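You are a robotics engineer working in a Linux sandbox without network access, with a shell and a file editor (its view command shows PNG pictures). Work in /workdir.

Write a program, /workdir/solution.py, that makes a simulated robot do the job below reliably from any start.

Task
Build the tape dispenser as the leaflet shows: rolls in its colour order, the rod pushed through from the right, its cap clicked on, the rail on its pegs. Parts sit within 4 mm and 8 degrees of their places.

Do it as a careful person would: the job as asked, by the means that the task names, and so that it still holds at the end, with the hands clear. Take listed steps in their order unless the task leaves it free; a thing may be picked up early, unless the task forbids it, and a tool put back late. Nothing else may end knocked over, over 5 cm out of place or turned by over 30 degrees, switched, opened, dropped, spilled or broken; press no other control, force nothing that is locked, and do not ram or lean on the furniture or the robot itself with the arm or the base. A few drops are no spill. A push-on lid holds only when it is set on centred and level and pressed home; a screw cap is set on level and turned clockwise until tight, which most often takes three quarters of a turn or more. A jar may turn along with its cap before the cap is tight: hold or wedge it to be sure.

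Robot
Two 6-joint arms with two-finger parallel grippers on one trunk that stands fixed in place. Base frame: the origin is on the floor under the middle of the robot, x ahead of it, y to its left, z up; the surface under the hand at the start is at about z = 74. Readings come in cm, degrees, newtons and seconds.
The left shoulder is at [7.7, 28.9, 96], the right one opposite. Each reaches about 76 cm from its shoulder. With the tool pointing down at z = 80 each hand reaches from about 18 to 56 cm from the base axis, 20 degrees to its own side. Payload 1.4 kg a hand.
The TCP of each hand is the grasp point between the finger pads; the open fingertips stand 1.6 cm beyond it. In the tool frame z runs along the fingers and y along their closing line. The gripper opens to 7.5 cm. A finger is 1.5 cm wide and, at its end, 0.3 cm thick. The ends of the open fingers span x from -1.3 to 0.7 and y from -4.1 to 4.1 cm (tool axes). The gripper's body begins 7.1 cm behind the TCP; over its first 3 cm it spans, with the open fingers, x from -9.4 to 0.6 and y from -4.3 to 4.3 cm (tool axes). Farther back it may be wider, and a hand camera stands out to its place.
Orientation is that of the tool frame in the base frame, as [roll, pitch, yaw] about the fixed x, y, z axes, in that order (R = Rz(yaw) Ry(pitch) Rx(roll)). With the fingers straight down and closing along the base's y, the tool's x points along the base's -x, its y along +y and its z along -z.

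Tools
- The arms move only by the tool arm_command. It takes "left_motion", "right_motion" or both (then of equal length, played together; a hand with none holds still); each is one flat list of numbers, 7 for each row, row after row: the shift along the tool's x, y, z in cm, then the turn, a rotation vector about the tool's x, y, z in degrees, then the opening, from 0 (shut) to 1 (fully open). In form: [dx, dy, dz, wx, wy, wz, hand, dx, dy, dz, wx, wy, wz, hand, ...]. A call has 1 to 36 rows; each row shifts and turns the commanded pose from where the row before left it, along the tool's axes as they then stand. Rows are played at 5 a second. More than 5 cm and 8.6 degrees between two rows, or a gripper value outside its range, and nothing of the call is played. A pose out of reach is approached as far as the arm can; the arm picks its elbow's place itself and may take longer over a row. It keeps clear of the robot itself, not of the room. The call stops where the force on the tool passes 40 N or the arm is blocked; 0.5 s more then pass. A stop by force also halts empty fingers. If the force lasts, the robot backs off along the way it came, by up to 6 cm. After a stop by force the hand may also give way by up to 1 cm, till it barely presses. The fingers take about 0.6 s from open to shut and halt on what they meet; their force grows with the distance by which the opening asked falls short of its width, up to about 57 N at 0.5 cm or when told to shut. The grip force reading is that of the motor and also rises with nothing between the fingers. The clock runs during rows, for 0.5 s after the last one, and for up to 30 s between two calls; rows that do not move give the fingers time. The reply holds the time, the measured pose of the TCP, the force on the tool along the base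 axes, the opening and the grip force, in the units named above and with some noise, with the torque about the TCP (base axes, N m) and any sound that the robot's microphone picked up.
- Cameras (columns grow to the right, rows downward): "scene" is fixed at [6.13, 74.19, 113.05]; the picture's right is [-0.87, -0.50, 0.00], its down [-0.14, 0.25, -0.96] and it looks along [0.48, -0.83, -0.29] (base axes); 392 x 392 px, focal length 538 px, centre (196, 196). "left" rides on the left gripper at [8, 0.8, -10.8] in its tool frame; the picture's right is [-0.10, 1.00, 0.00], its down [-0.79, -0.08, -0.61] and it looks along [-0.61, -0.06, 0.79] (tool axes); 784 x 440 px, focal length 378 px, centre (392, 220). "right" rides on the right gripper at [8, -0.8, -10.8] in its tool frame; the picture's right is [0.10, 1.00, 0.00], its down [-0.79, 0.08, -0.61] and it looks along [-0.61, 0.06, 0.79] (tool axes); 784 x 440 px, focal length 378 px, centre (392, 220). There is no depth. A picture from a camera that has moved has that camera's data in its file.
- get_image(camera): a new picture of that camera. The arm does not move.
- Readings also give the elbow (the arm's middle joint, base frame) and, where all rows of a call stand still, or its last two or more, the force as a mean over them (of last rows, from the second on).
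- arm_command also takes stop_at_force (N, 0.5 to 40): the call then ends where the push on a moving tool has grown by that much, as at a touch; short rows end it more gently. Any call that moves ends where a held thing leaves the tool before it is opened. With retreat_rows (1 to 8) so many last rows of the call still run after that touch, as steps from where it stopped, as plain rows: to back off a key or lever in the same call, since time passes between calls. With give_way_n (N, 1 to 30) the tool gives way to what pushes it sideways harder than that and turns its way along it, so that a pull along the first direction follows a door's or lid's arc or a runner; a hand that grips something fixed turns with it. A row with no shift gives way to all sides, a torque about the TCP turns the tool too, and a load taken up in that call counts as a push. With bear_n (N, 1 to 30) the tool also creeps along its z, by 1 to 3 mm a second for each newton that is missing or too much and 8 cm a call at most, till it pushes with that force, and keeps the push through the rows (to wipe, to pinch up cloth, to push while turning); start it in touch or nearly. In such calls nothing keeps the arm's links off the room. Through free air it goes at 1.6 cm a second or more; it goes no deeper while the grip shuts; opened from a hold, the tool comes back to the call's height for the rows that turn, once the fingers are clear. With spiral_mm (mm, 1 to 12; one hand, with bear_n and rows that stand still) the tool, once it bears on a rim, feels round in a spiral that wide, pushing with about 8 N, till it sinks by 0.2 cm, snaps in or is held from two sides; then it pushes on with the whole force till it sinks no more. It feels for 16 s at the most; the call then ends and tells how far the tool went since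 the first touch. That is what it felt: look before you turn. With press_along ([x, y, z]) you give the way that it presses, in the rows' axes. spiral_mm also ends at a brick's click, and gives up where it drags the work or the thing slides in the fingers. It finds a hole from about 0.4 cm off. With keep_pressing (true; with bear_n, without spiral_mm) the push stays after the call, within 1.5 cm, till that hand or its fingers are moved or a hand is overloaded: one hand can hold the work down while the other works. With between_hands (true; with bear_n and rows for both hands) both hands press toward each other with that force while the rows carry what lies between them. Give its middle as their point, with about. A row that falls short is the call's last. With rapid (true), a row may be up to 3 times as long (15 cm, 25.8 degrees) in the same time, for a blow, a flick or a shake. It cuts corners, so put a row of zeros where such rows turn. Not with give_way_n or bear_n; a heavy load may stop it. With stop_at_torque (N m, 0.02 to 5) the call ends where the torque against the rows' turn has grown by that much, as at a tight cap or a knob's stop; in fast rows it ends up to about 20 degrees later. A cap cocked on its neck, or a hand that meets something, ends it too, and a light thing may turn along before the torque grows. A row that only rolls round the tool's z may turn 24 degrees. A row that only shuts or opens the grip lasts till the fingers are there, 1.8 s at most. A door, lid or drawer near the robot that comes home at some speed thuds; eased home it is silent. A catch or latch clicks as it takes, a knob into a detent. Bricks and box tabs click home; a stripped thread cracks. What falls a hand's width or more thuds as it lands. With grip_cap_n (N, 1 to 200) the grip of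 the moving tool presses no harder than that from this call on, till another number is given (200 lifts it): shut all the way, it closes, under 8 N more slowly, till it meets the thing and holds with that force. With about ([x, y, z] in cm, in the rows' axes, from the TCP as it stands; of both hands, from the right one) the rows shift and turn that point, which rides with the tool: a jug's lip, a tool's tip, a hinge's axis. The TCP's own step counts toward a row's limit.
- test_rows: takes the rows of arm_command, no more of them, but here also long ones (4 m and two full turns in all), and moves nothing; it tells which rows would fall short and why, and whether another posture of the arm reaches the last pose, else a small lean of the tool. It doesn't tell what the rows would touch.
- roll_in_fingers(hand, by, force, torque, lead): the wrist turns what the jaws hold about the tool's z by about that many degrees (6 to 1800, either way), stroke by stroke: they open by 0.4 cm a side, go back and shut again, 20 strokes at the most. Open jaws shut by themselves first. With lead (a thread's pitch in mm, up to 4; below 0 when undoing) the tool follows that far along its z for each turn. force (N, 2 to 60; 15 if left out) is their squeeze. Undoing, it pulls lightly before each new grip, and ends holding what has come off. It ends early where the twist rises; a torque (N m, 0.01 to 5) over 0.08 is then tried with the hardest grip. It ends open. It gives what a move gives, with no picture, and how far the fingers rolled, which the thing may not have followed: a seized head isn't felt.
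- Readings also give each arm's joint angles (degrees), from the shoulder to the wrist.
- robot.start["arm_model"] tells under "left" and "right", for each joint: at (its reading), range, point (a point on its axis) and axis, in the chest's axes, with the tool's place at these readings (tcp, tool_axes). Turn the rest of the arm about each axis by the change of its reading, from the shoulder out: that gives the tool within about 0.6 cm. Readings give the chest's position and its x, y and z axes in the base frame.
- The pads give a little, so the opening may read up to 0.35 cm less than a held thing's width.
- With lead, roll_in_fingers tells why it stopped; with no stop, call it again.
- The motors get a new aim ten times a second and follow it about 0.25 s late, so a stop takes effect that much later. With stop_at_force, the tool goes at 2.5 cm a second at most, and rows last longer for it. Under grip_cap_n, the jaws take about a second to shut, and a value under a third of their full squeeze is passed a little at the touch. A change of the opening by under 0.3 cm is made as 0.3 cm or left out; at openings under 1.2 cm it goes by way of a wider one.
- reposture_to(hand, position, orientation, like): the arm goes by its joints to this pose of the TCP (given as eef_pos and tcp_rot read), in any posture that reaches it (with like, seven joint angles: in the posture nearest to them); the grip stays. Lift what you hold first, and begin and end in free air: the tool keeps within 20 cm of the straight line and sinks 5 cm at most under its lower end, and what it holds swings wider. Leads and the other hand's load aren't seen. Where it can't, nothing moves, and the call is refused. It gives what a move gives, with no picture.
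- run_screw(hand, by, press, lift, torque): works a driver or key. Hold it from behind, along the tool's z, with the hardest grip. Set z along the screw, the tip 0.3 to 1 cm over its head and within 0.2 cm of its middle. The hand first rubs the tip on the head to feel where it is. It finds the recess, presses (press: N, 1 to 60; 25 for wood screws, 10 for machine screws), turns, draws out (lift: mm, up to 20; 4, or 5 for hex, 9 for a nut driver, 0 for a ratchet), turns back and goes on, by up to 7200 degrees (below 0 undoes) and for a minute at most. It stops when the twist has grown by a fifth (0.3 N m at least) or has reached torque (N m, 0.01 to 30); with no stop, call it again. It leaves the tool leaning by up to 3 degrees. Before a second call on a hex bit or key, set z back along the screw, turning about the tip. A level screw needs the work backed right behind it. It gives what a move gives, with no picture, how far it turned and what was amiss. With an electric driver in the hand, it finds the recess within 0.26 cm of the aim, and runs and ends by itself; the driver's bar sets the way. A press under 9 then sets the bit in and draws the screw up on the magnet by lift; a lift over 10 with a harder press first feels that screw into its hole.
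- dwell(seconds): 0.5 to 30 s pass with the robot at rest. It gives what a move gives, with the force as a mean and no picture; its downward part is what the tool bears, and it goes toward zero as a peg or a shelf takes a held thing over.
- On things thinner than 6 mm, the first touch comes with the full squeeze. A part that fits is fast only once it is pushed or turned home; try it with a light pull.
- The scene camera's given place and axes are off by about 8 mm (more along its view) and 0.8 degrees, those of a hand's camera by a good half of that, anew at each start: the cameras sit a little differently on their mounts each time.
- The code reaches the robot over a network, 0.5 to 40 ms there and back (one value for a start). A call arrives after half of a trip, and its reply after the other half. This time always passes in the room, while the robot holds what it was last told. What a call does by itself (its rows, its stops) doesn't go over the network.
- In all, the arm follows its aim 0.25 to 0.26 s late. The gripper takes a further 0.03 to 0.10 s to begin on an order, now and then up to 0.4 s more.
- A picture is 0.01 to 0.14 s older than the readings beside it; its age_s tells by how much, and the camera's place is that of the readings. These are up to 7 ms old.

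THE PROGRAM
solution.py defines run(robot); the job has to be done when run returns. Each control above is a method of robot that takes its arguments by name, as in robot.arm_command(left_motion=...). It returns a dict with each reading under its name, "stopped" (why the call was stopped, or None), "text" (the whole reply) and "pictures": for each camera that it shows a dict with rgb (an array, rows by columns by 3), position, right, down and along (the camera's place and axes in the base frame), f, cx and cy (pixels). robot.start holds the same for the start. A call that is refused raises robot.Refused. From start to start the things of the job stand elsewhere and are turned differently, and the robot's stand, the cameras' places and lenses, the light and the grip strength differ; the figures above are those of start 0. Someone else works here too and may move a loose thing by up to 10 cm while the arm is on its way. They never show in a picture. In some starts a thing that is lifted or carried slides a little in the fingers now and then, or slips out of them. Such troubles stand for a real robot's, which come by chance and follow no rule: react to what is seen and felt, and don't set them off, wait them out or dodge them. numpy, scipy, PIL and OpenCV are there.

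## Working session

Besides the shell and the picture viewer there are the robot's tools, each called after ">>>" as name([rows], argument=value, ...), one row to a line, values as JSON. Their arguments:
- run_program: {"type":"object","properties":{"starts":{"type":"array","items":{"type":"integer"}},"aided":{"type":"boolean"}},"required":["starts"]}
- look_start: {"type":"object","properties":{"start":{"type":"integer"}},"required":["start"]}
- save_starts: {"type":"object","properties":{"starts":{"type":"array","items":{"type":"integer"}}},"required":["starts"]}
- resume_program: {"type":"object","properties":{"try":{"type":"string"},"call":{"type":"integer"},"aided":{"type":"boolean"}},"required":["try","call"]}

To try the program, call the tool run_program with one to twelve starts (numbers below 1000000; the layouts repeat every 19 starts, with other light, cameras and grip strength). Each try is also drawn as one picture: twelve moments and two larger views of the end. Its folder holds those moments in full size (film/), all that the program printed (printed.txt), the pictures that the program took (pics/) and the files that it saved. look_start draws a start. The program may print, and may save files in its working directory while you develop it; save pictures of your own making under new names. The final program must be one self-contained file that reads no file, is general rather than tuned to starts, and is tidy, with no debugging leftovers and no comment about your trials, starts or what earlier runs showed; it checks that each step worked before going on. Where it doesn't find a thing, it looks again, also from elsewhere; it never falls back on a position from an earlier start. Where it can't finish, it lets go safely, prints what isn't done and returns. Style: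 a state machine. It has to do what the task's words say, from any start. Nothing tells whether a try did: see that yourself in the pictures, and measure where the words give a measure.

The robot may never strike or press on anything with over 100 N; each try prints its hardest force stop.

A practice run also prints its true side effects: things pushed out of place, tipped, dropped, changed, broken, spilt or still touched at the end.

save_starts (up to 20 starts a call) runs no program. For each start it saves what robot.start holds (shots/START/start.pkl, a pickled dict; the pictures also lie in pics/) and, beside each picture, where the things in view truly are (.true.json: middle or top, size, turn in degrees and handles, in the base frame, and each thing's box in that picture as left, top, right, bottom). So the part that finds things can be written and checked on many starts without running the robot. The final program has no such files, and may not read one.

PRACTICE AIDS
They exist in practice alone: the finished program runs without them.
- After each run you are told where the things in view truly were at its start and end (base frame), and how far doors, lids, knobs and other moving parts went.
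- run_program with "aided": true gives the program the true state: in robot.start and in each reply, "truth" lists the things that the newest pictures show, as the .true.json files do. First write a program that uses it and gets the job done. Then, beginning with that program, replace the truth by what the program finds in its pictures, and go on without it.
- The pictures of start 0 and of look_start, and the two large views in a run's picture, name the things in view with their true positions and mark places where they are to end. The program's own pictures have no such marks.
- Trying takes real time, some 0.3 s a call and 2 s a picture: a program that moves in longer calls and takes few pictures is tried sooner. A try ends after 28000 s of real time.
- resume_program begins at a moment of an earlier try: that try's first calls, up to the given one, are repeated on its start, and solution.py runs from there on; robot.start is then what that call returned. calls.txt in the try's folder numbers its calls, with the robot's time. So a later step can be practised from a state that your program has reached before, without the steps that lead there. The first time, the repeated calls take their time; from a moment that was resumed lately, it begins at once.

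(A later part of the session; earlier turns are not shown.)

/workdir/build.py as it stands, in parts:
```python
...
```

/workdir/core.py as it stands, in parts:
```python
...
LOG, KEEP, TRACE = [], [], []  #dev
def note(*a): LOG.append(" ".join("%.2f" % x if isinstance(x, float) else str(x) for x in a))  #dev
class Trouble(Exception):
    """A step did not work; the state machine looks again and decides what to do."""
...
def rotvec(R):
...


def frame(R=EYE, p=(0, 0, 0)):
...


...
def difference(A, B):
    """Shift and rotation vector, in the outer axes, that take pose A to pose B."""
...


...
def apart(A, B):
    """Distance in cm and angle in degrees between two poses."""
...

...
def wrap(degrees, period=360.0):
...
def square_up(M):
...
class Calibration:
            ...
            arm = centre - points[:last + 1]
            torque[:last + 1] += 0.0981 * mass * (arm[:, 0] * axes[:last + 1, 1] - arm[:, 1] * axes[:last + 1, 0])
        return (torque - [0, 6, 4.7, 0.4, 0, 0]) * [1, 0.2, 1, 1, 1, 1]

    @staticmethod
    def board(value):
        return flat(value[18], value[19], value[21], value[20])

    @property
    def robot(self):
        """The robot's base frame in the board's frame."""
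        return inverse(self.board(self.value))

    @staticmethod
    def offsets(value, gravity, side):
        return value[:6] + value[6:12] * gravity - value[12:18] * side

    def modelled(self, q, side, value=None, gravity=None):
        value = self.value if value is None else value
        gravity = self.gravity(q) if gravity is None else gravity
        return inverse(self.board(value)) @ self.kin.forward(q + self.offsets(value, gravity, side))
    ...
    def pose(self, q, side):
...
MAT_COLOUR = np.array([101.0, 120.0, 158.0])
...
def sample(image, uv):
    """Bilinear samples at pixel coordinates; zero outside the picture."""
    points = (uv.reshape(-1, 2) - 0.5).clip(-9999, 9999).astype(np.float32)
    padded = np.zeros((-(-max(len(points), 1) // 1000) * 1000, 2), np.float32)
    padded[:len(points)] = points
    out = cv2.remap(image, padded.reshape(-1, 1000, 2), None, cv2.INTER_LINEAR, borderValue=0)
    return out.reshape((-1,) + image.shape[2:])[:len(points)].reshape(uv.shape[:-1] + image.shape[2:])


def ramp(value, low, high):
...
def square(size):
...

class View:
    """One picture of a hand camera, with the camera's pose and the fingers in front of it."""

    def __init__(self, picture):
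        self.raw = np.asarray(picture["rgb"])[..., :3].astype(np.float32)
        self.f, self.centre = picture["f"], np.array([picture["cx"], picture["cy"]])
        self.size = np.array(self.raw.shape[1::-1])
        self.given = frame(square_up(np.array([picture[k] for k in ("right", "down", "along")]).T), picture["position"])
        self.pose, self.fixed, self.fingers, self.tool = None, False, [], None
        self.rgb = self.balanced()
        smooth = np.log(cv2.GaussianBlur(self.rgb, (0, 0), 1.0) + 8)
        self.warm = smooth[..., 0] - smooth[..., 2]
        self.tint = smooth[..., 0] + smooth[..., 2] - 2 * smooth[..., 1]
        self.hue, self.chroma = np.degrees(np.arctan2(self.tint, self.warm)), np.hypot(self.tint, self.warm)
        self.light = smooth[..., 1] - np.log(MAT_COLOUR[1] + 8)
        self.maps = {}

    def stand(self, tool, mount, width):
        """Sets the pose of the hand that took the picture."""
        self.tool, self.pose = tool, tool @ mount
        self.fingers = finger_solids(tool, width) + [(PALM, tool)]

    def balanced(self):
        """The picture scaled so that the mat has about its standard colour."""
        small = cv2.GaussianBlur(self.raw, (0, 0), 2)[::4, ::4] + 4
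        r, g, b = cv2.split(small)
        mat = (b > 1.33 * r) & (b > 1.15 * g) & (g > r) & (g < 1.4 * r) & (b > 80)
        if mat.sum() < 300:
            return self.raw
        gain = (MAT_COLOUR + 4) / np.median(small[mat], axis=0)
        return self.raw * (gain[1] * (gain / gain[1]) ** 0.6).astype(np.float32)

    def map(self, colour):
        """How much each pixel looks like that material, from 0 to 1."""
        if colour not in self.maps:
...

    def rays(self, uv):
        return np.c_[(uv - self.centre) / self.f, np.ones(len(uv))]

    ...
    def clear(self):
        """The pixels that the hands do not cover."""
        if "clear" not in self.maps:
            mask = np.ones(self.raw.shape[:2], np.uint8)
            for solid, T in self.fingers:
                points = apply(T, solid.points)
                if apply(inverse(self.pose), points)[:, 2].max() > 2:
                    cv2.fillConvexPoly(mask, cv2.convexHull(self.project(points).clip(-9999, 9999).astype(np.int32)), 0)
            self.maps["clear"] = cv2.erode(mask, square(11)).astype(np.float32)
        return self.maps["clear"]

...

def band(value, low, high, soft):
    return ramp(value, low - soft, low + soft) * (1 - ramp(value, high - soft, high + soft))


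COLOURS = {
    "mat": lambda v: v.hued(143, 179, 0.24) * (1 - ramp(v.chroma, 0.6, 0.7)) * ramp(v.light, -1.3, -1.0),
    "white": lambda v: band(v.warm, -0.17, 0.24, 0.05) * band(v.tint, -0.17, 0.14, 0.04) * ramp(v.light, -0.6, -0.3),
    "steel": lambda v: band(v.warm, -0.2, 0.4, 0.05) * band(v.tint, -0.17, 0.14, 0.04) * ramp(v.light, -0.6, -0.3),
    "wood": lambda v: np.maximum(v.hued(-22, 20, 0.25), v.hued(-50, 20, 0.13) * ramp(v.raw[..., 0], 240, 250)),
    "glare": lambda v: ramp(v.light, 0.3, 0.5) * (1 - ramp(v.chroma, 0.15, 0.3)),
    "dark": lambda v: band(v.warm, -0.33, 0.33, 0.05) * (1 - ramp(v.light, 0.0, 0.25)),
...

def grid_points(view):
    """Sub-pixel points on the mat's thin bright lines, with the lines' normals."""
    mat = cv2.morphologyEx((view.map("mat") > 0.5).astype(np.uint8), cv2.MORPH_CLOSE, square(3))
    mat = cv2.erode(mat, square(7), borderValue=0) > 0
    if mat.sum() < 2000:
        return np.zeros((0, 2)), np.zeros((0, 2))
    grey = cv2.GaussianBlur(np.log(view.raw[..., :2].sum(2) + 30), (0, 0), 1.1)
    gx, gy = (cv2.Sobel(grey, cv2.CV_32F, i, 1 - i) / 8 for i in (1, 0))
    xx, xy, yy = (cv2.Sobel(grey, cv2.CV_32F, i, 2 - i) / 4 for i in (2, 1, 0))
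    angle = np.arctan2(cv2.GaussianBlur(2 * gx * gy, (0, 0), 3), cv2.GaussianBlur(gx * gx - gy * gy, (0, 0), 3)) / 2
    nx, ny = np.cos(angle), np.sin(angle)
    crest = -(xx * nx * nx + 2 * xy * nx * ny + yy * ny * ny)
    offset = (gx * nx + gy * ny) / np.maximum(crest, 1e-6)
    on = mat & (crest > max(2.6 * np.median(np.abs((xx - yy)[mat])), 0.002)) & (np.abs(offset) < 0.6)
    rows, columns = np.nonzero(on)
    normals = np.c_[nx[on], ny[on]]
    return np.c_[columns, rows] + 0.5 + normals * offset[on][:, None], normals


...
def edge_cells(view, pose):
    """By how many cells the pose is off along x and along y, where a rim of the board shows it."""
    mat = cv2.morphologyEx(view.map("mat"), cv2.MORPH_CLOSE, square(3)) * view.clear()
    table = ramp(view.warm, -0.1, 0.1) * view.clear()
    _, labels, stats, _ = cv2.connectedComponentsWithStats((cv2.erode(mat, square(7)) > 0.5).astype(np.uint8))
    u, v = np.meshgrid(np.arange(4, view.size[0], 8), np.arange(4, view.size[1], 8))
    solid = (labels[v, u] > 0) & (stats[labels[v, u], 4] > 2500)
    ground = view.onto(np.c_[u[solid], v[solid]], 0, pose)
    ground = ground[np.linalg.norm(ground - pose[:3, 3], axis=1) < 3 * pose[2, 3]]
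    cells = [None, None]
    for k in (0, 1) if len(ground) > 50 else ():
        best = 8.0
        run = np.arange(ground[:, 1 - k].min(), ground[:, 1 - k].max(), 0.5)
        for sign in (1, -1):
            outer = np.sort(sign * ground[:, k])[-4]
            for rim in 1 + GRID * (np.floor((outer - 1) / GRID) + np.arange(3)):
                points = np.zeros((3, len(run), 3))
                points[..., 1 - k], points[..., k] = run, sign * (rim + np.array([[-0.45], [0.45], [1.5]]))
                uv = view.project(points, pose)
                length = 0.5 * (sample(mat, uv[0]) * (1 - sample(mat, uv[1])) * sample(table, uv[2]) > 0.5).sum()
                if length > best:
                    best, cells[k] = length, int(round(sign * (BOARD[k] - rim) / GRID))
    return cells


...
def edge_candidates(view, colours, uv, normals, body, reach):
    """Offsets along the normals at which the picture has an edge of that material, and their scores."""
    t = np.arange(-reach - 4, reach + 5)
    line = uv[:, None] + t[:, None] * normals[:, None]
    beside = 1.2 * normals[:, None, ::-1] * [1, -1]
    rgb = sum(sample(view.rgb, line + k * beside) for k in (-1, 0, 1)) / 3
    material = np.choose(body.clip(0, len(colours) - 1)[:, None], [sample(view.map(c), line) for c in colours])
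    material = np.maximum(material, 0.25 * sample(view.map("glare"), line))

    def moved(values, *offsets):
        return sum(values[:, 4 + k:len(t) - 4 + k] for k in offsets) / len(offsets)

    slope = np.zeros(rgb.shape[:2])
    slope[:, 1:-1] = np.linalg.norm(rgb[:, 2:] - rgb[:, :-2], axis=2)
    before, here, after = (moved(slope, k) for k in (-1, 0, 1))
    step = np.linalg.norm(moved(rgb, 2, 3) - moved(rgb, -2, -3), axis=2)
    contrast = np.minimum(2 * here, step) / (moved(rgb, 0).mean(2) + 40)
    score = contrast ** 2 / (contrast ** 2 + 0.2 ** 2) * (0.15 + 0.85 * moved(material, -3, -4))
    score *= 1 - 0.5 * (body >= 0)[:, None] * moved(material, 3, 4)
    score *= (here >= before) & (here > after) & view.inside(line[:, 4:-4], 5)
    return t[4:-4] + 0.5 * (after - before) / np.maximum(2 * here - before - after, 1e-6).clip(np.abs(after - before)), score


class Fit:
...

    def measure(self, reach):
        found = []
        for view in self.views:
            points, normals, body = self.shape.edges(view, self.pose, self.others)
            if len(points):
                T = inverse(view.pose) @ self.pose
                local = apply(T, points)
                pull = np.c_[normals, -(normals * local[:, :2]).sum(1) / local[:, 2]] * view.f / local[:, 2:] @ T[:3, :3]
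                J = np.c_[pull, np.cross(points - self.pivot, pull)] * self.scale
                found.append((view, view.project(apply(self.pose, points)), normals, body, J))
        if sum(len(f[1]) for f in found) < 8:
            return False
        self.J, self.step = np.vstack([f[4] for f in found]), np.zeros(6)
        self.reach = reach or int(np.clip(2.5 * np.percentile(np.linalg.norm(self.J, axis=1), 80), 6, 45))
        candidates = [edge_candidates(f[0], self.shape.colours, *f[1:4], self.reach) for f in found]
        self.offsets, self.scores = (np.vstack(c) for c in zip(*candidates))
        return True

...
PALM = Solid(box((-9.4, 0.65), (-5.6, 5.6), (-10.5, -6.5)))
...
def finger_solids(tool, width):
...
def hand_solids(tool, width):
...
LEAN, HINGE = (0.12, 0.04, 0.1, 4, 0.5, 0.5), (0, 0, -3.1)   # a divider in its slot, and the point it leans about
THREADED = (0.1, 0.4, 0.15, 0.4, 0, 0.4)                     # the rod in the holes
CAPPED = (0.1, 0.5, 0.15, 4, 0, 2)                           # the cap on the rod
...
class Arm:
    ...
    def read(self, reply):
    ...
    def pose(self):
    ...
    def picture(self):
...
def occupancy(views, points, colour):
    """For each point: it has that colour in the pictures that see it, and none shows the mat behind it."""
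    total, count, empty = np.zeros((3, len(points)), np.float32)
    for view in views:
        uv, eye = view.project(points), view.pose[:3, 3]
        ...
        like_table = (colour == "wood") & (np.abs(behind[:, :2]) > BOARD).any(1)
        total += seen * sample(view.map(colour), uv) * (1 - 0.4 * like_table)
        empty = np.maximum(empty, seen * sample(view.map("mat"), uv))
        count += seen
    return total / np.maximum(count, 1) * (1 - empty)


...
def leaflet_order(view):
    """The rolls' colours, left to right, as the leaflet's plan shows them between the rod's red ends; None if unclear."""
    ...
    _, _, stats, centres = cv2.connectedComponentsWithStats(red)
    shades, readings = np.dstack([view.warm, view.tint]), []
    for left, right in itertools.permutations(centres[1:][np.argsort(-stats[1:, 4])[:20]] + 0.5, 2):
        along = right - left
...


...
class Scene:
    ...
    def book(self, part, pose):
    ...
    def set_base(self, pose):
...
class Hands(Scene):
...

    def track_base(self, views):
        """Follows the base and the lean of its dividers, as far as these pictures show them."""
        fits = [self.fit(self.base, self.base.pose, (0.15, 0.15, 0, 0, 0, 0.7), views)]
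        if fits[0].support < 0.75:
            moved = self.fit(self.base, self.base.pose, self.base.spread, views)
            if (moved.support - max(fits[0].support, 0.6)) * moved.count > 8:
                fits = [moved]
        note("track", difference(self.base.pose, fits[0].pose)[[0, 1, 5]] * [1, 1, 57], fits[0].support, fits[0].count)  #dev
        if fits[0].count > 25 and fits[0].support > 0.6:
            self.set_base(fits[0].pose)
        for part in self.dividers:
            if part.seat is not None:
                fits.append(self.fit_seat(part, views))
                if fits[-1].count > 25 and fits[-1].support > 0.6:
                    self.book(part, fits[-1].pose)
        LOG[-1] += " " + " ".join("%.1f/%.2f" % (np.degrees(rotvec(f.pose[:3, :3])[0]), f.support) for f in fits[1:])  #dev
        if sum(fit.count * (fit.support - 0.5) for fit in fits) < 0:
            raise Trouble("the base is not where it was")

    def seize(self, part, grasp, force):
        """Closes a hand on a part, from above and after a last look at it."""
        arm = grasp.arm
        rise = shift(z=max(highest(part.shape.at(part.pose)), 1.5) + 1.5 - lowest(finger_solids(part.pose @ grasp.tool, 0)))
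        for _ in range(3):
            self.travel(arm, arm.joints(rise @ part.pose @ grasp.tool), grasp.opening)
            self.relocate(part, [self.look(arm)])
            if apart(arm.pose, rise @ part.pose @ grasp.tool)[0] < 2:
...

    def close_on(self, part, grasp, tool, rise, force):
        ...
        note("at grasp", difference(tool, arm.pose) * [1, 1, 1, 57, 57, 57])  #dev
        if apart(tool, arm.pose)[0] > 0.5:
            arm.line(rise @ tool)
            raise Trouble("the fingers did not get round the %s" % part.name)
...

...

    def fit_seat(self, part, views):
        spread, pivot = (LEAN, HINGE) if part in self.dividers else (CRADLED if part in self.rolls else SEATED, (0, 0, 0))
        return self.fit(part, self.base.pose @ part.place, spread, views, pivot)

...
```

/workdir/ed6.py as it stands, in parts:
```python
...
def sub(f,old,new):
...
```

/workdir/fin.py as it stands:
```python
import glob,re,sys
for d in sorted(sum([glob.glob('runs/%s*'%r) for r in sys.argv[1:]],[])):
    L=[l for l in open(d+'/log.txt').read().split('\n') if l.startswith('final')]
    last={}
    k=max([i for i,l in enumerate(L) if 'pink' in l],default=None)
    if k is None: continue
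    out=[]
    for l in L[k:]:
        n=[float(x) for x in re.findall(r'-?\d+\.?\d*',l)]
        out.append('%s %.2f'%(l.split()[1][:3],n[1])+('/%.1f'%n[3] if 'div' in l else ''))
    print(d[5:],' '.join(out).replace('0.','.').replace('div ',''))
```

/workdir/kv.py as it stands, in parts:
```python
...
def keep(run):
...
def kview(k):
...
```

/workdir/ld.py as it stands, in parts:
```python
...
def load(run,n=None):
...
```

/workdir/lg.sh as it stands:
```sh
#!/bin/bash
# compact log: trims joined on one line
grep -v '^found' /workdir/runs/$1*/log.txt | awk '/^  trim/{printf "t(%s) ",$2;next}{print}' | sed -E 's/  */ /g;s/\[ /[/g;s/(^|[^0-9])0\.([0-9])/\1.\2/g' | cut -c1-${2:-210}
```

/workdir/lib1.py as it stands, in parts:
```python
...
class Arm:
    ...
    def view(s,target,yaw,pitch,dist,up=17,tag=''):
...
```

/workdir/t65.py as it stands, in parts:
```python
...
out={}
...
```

```bash
cd /workdir; free -m; df -h /workdir /tmp | cat; ls -la runs/063_start79 runs/063_start73 2>&1 | head -40; cat runs/063_start79/printed.txt; tail -8 runs/063_start79/calls.txt | cut -c1-200; du -sh runs
```

```text
               total        used        free      shared  buff/cache   available
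Mem:            3984         272        3800          13          72        3712
Swap:              0           0           0
Filesystem      Size  Used Avail Use% Mounted on
/dev/vda        252G  8.6G   73G  11% /
/dev/vda        252G  8.6G   73G  11% /
runs/063_start73:
total 136
drwxr-xr-x   4 agent agent   4096 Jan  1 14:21 .
drwxr-xr-x 101 agent agent   4096 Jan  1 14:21 ..
drwxr-xr-x   2 agent agent   4096 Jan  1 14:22 .link
drwxr-xr-x   2 agent agent   4096 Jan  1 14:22 pics
-rw-r--r--   1 agent agent      0 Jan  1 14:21 printed.txt
-rw-r--r--   1 agent agent 118935 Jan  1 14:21 solution.py

runs/063_start79:
total 1352
drwxr-xr-x   4 agent agent    4096 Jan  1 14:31 .
drwxr-xr-x 101 agent agent    4096 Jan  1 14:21 ..
-rw-r--r--   1 agent agent     578 Jan  1  1970 calls.txt
drwxr-xr-x   2 agent agent    4096 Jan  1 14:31 film
-rw-r--r--   1 agent agent 1238026 Jan  1  1970 film.png
drwxr-xr-x   2 agent agent    4096 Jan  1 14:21 pics
-rw-r--r--   1 agent agent       0 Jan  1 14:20 printed.txt
-rw-r--r--   1 agent agent  118935 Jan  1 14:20 solution.py
21 45.4 s get_image
22 50.0 s arm_command
23 50.0 s get_image
24 54.5 s arm_command
25 54.5 s get_image
26 59.8 s arm_command
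27 59.8 s get_image
28 62.3 s arm_command
6.6G	runs
```

```bash
cd /workdir && ls -d runs/063*; python3 fin.py 063_start72 063_start74 063_start75 063_start77 063_start78 063_start81
```

```text
runs/063_start72
runs/063_start73
runs/063_start74
runs/063_start75
runs/063_start76
runs/063_start77
runs/063_start78
runs/063_start79
runs/063_start80
runs/063_start81
063_start72 pin -.25 yel .01 gre .23 blu .19 pur .20 rod -.03 cap -.13 -.03/.1 .02/-.1 .02/-.1 .03/-.8 -.07/1.0 .03/-.4 rai -.05
063_start74 pin .04 yel .26 gre .21 blu .23 pur .22 rod -.04 cap -.16 -.04/.2 .03/-.1 .00/-.2 .01/-.1 .02/-.1 .02/-.1 rai -.03
063_start75 pin -.10 yel .29 gre .19 blu .20 pur .21 rod .05 cap -.02 -.01/.2 -.00/.0 -.01/.3 .03/-.3 .01/-.2 .02/-.2 rai -.04
063_start77 pin -.18 yel .09 gre .25 blu .22 pur .24 rod .08 cap .03 .03/-.2 .04/-.5 .05/-.3 .03/-.2 -.00/.2 .04/-.5 rai -.03
063_start78 pin -.02 yel .29 gre .19 blu .20 pur .20 rod -.06 cap -.17 -.09/1.3 .02/-.1 .03/-.5 .03/-.3 -.00/.1 .02/-.0 rai -.03
063_start81 pin .07 yel .08 gre .15 blu .22 pur .22 rod .09 cap -.00 .01/-.1 .02/-.2 .01/-.1 .02/-.2 .00/.1 .03/-.3 rai .07
```

```bash
cd /workdir && cat > ed7.py <<'EOF'
from ed6 import sub
import glob
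p=glob.glob('/workdir/src/c_*.py')[0];s=open(p).read()
a=s.index('def band(');b=s.index('def grid_points')
colours=s[a:b];s=s[:a]+s[b:]
a=s.index('class View:');b=s.index('    def rays(self, uv):')
colours=colours.replace('''    "glare":''','''    "table": lambda v: ramp(v.warm, -0.1, 0.1),
    "glare":''').replace('lambda v:','lambda s:').replace('v.','s.')
i=colours.index('COLOURS = {')
s=s[:a]+colours[:i]+'''class Shades:
    """The colours of a picture, scaled so that the mat has about its standard colour."""

    def __init__(self, raw):
        self.raw, self.gain = raw.astype(np.float32), np.ones(3, np.float32)
        small = cv2.GaussianBlur(self.raw, (0, 0), 2)[::4, ::4] + 4
        r, g, b = cv2.split(small)
        mat = (b > 1.33 * r) & (b > 1.15 * g) & (g > r) & (g < 1.4 * r) & (b > 80)
        if mat.sum() >= 300:
            gain = (MAT_COLOUR + 4) / np.median(small[mat], axis=0)
            self.gain[:] = gain[1] * (gain / gain[1]) ** 0.6
        r, g, b = cv2.split(np.log(cv2.GaussianBlur(self.raw * self.gain, (0, 0), 1.0) + 8))
        self.warm, self.tint, self.light = r - b, r + b - 2 * g, g - float(np.log(MAT_COLOUR[1] + 8))
        self.hue, self.chroma = np.degrees(np.arctan2(self.tint, self.warm)), np.hypot(self.tint, self.warm)

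    def hued(self, low, high, chroma):
        half = (high - low) / 2
        outside = ramp(np.abs(wrap(self.hue - low - half)), half - 3, half + 3)
        return (1 - outside) * ramp(self.chroma, 0.8 * chroma, 1.2 * chroma)


'''+colours[i:]+'''class View:
    """One picture of a hand camera, with the camera's pose and the fingers in front of it."""

    def __init__(self, picture):
        self.raw = np.ascontiguousarray(np.asarray(picture["rgb"])[..., :3], np.uint8)
        self.f, self.centre = picture["f"], np.array([picture["cx"], picture["cy"]])
        self.size = np.array(self.raw.shape[1::-1])
        self.given = frame(square_up(np.array([picture[k] for k in ("right", "down", "along")]).T), picture["position"])
        self.pose, self.fixed, self.fingers, self.tool = None, False, [], None
        shades = Shades(self.raw)
        self.gain, self.uncovered = shades.gain, None
        self.maps = {colour: (255 * rule(shades) + 0.5).astype(np.uint8) for colour, rule in COLOURS.items()}

    def stand(self, tool, mount, width):
        """Sets the pose of the hand that took the picture."""
        self.tool, self.pose = tool, tool @ mount
        self.fingers = finger_solids(tool, width) + [(PALM, tool)]

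    def map(self, colour):
        """How much each pixel looks like that material, from 0 to 1."""
        return self.maps[colour].astype(np.float32) / 255

    def likeness(self, colour, uv):
        """The same, at these pixel coordinates."""
        return sample(self.maps[colour], uv) / 255

'''+s[b:]
open(p,'w').write(s)
sub('c','return out.reshape((-1,) + image.shape[2:])[:len(points)].reshape(uv.shape[:-1] + image.shape[2:])','return out.reshape((-1,) + image.shape[2:])[:len(points)].reshape(uv.shape[:-1] + image.shape[2:]).astype(np.float32)')
sub('c','if "clear" not in self.maps:','if self.uncovered is None:')
sub('c','''            self.maps["clear"] = cv2.erode(mask, square(11)).astype(np.float32)
        return self.maps["clear"]''','''            self.uncovered = cv2.erode(mask, square(11))
        return self.uncovered''')
sub('c','np.log(view.raw[..., :2].sum(2) + 30)','np.log(view.raw[..., :2].sum(2, np.float32) + 30)')
sub('c','table = ramp(view.warm, -0.1, 0.1) * view.clear()','table = view.map("table") * view.clear()')
sub('d','sum(sample(view.rgb, line + k * beside) for k in (-1, 0, 1)) / 3','sum(sample(view.raw, line + k * beside) for k in (-1, 0, 1)) * view.gain / 3')
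sub('d','[sample(view.map(c), line) for c in colours]','[view.likeness(c, line) for c in colours]')
sub('d','sample(view.map("glare"), line)','view.likeness("glare", line)')
sub('g','sample(view.map(colour), uv)','view.likeness(colour, uv)')
sub('g','sample(view.map("mat"), uv)','view.likeness("mat", uv)')
sub('g','''    shades, readings = np.dstack([view.warm, view.tint]), []
''','''    shades = Shades(view.raw)
    shades, readings = np.dstack([shades.warm, shades.tint]), []
''')
EOF
python3 ed7.py && python3 build.py xdev.py && sed -n '/^COLOURS/,/^}/p' src/c_view.py && python3 t74.py cmp && cat > t75.py <<'EOF'
from kv import *
import core,re
for run in sys.argv[1:]:
    L=open('runs/%s/log.txt'%run).read().split('\n');i=[n for n,l in enumerate(L) if l.startswith('leaflet')][-1]
    k=int(L[i-1].split()[1]);core.LOG.clear();leaflet_order(kview(keep(run)[k]));print(L[i],'|',core.LOG[-1][:14], L[i].split('(')[1]==core.LOG[-1].split('(')[1])
EOF
python3 t75.py 063_start72 063_start74 063_start75 063_start77 063_start78 063_start81
```

```text
COLOURS = {
    "mat": lambda s: s.hued(143, 179, 0.24) * (1 - ramp(s.chroma, 0.6, 0.7)) * ramp(s.light, -1.3, -1.0),
    "white": lambda s: band(s.warm, -0.17, 0.24, 0.05) * band(s.tint, -0.17, 0.14, 0.04) * ramp(s.light, -0.6, -0.3),
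    "steel": lambda s: band(s.warm, -0.2, 0.4, 0.05) * band(s.tint, -0.17, 0.14, 0.04) * ramp(s.light, -0.6, -0.3),
    "wood": lambda s: np.maximum(s.hued(-22, 20, 0.25), s.hued(-50, 20, 0.13) * ramp(s.raw[..., 0], 240, 250)),
    "table": lambda s: ramp(s.warm, -0.1, 0.1),
    "glare": lambda s: ramp(s.light, 0.3, 0.5) * (1 - ramp(s.chroma, 0.15, 0.3)),
    "dark": lambda s: band(s.warm, -0.33, 0.33, 0.05) * (1 - ramp(s.light, 0.0, 0.25)),
    "red": lambda s: s.hued(26, 56, 0.42),
    "pink": lambda s: s.hued(56, 93, 0.17),
    "purple": lambda s: s.hued(95, 136, 0.24),
    "blue": lambda s: np.maximum(s.hued(180, 228, 0.2), s.hued(162, 200, 0.62)),
    "green": lambda s: s.hued(234, 292, 0.22),
    "yellow": lambda s: s.hued(298, 338, 0.2),
}
061_start58 MB before 149 after 195 peak 198 s: views 0.8 fix 0.3 search 24.9
063_start72 MB before 187 after 195 peak 201 s: views 0.8 fix 0.3 search 19.4
063_start81 MB before 186 after 194 peak 201 s: views 0.7 fix 0.3 search 25.9
[0. 0. 0. 0. 0. 0. 0. 0. 0. 0. 0. 0. 0. 0. 0. 0. 0. 0. 0.]
[0. 0. 0. 0. 0. 0. 0. 0. 0. 0. 0. 0. 0. 0. 0. 0. 0. 0. 0.]
[0. 0. 0. 0. 0. 0. 0. 0. 0. 0. 0. 0. 0. 0. 0. 0. 0. 0. 0.]
leaflet 2.90 ('pink', 'yellow', 'green', 'blue', 'purple') | leaflet 2.90 ( True
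leaflet 2.62 ('pink', 'yellow', 'green', 'blue', 'purple') | leaflet 2.62 ( True
leaflet 4.53 ('pink', 'yellow', 'green', 'blue', 'purple') | leaflet 4.53 ( True
leaflet 2.46 ('pink', 'yellow', 'green', 'blue', 'purple') | leaflet 2.46 ( True
leaflet 2.28 ('pink', 'yellow', 'green', 'blue', 'purple') | leaflet 2.28 ( True
leaflet 5.91 ('pink', 'yellow', 'green', 'blue', 'purple') | leaflet 5.91 ( True
```

```bash
cd /workdir && ./lg.sh 063_start77 170 | grep -v vice | grep -B14 -A3 TROUBLE; echo; ./lg.sh 061_start71 170 | grep -v vice | grep -B16 -A2 TROUBLE; echo;  ./lg.sh 061_start70 170 | grep -v vice | grep -B4 TROUBLE; grep "found cap" runs/061_start70/log.txt
```

```text
look 76 left True [-.02 .04 -.07] 721.90
look 77 right True [-.01 .08 -.02] 721.90
track [.01 .03 .01] .99 83 4.9/.78 3.9/.86 4.9/.59 .0/.00 4.6/1.00 -.2/1.00
rod at [-1.6 -17.19 -.23 -.31 .17 .05]
== push_rod call 315 t 721.90
pressed 9 steps 13.7 N short -.34 False
look 78 left True [-.04 -.04 -.08] 740.20
look 79 right True [-.06 -.08 .01] 740.20
track [.01 .02 -0. ] .93 98 -5.5/.96 -9.1/.94 -5.2/.58 .0/.00 -4.2/.81 .2/.94
rod at [-1.4 -13.57 -.12 -.37 .77 -.3 ]
== push_rod call 330 t 740.20
look 80 left True [-.04 -.08 -.08] 747.00
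track [-0. -0. -.06] .96 50 -5.5/.69 -8.9/.97 -5.0/.68 -5.3/1.00 -3.6/.98 -.1/.89
at grasp [-.25 .44 -.4 .93 .66 -.04]
TROUBLE push_rod the fingers did not get round the divider
== recover call 338 t 753.90
== survey call 338 t 753.90
look 81 left True [-.12 -.06 -.1 ] 765.10

lifted 2.27 [-.26 .05 -.28 .31 .54 -.15] [.4, .5, -3.2]
look 66 right True [-.1 .04 -.06] 548.40
hold [.09 .14 .07 -.34 .03 -.56] .95 107
look 67 left True [.05 .02 -.02] 555.90
relocate rod [-.09 -.14 -.32 -2.25 .23 .14] .84 220
at grasp [-.02 -.06 .16 -.06 -.04 .01]
gripped .90 53.70 [-.07 .03 -.14 -.06 -.04 -.01]
look 68 right True [.01 .04 -.02] 568.20
relocate rod [-.13 -.05 -.04 .04 -0. .15] .90 184
at grasp [-.05 .07 -.09 -.08 .1 -.22]
gripped 2.26 54.10 [-.04 .06 -.09 -.1 .07 -.13]
== aim_rod call 284 t 576.50
look 69 right True [-.03 .06 -.06] 577.80
look 70 left True [.02 -.03 -.05] 583.20
hold [.01 .01 -.08 -.16 .02 .28] .93 307
track [1.46 -.13 .11] .73 55 -6.5/.36 4.6/.22 4.4/.33 2.9/.28 4.8/.83 4.1/.25
TROUBLE aim_rod the base is not where it was
== recover call 288 t 583.20
== survey call 288 t 583.20

lifted 2.31 [.22 .09 .31 .31 -1.09 .09] [.9, -.5, -1.5]
down [-.25 -.06 .17 .06 .57 -.17]
look 102 left True [-.07 -.06 -.13] 863.90
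relocate cap [-.49 .57 .02 0. 0. .58] .31 180
TROUBLE set_cap the cap is not where it was
found cap [-5.01 22.48  1.41] -0.40 0.97 0.75
```

```bash
cd /workdir && ./lg.sh 061_start70 170 | grep -v vice | grep -B9 TROUBLE | head -5; cat > ed8.py <<'EOF'
from ed6 import sub
import glob
p=glob.glob('/workdir/src/i_*.py')[0];s=open(p).read()
a=s.index('    def track_base(self, views):');b=s.index('    def seize(')
s=s[:a]+'''    def track_base(self, views):
        """Follows the base and the lean of its dividers, as far as these pictures show them."""
        def fit_all(spread):
            base = self.fit(self.base, self.base.pose, spread, views)
            return [base] + [self.fit_seat(part, views, base.pose if base.sure else None) for part in dividers]

        def evidence(fits):
            return sum(fit.count * (fit.support - 0.5) for fit in fits)

        dividers = [part for part in self.dividers if part.seat is not None]
        fits = fit_all(STILL)
        if fits[0].support < 0.75:
            moved = fit_all(self.base.spread)
            if moved[0].sure and evidence(moved) > evidence(fits) + 10:
                fits = moved
        note("track", difference(self.base.pose, fits[0].pose)[[0, 1, 5]] * [1, 1, 57], fits[0].support, fits[0].count)  #dev
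        LOG[-1] += " " + " ".join("%.1f/%.2f" % (np.degrees(rotvec(f.pose[:3, :3])[0]), f.support) for f in fits[1:])  #dev
        if evidence(fits) < 0:
            raise Trouble("the base is not where it was")
        if fits[0].sure:
            self.set_base(fits[0].pose)
        for part, fit in zip(dividers, fits[1:]):
            if fit.sure:
                self.book(part, fit.pose)

'''+s[b:]
open(p,'w').write(s)
sub('i','''    def fit_seat(self, part, views):''','''    def fit_seat(self, part, views, base=None):''')
sub('i','return self.fit(part, self.base.pose @ part.place, spread, views, pivot)','return self.fit(part, (self.base.pose if base is None else base) @ part.place, spread, views, pivot)')
sub('d','''    def measure(self, reach):''','''    @property
    def sure(self):
        return self.count > 25 and self.support > 0.6

    def measure(self, reach):''')
sub('e','''THREADED = (''','''STILL = (0.15, 0.15, 0, 0, 0, 0.7)                           # the base between two looks
THREADED = (''')
sub('i','''        if apart(tool, arm.pose)[0] > 0.5:
''','''        if arm.pose[2, 3] - tool[2, 3] > 0.45 or apart(tool, arm.pose)[0] > (0.5 if part.seat is None else 0.8):
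''')
EOF
python3 ed8.py && python3 build.py xdev.py && cat > t76.py <<'EOF'
from ld import *
from kv import kview,keep
for run,call,groups in(('061_start71',284,[[69,70]]),('061_start61',551,[[116,117],[118,119],[120,121],[122,123],[124],[125],[126],[127],[128],[129],[130]])):
    K=keep(run);J=load(run,call)
    for g in groups:
        for p,T in zip(J.parts,K[g[0]]['parts']):
            if p.seat is None and p is not J.base: p.pose=T
        V=[kview(K[i]) for i in g]
        if len(g)>1:
            for v,j in zip(V,g[::-1]): v.fingers+=hand_solids(K[j]['tool'],K[j]['width'])
        J.track_base(V);print(g,core.LOG[-1])
EOF
python3 t76.py
```

```text
convey cap left .30 .17 2.40 [-4.14 16.98 1.2 ] -.00 3.61
look 101 left True [-.13 -.21 -.12] 849.40
relocate cap [-.03 -.13 .15 0. 0. .3 ] .97 160
at grasp [.05 -.09 .05 -.07 -.11 -.22]
gripped 2.31 16.10 [.13 -.08 -.03 -.06 -.49 .06]
[69, 70] track [0.01 0.   0.06] 0.72 32 -0.2/0.87 4.9/0.65 4.9/0.85 5.2/1.00 5.1/0.99 4.4/0.95
[116, 117] track [ 0.01  0.09 -0.05] 0.80 208 1.0/0.88 -0.2/0.80 1.3/0.73 0.0/0.79 1.1/0.78 0.4/0.72
[118, 119] track [ 0.02 -0.01 -0.13] 0.56 202 2.1/0.77 0.4/0.32 -2.4/0.84 -3.7/0.76 0.4/0.75 0.1/0.73
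[120, 121] track [ 0.02 -0.05 -0.13] 0.54 207 0.7/0.90 0.8/0.40 -1.8/0.87 0.3/0.87 0.8/0.82 0.2/0.88
[122, 123] track [ 0.04 -0.02 -0.25] 0.30 293 -4.8/0.73 -0.2/0.94 -2.0/0.82 -4.0/0.86 0.4/0.75 0.2/0.82
[124] track [ 0.01 -0.06  0.23] 0.51 78 0.0/0.87 1.0/0.99 -4.1/0.75 0.5/0.92 0.5/0.88 0.2/0.97
[125] track [-0.01 -0.05  0.02] 0.43 60 0.1/0.76 0.9/0.99 -0.0/0.65 0.2/0.93 0.2/0.90 0.2/0.91
[126] track [ 0.01 -0.06  0.3 ] 0.54 80 0.2/0.88 0.3/1.00 0.1/0.88 0.5/0.93 -0.0/0.92 0.4/0.97
[127] track [-0.01 -0.07 -0.03] 0.48 50 0.1/0.65 0.4/0.98 -4.1/0.63 0.3/0.88 -0.2/0.99 0.1/0.70
[128] track [ 0.09 -0.04 -0.64] 0.49 59 -3.9/0.65 -0.8/0.99 -3.8/0.72 0.1/0.92 0.2/0.80 0.3/0.91
[129] track [ 0.09 -0.02 -0.56] 0.56 48 -0.1/0.95 0.6/1.00 0.2/0.56 3.0/0.70 -0.2/0.98 -0.0/0.77
[130] track [ 0.13 -0.04 -0.57] 0.54 63 -3.9/0.61 -0.2/0.99 -3.9/0.68 0.1/0.90 0.2/0.90 0.3/0.91
```

```bash
cd /workdir && ./lg.sh 061_start70 170 | grep -v vice | grep -A30 TROUBLE | grep -v "^look" | head -20; python3 kv.py 061_start70 3 0.6 101 102 103
```

```text
TROUBLE set_cap the cap is not where it was
== recover call 486 t 863.90
== survey call 487 t 866.30
relocate base [.03 -.02 0. 0. 0. .02] .98 1114
relocate cap [-1.12 .36 .03 0. 0. .37] .89 683
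relocate rail [0. -.01 0. 0. 0. .03] .93 712
== set_cap call 510 t 925.50
chose cap left .25 .20
track [-.03 -.02 -.1 ] .88 112 -.1/.82 -.1/.89 1.4/1.00 -6.4/.97 .6/.55 -4.2/.90
relocate rod [.02 -.05 .12 -.17 .01 .03] 1.00 57
at grasp [-.05 .23 .16 .04 .03 .19]
gripped 2.24 57.70 [-.08 .25 .09 .07 -.1 .08]
relocate cap [.01 .05 -0. 0. 0. .42] 1.00 116
at grasp [0. -.04 .04 -.09 -.24 -.13]
gripped 2.28 45.80 [0. .01 .02 .11 -.23 -.21]
lifted 2.28 [.17 .07 -.01 .1 -.55 .1 ] [.2, -2.4, -4.2]
hold [.01 -0. .02 -.61 .05 .3 ] .91 55
track [-.03 -.18 .16] 1.00 59 -.1/.68 -2.5/.00 .1/1.00 .1/.75 3.1/.52 1.3/.96
```

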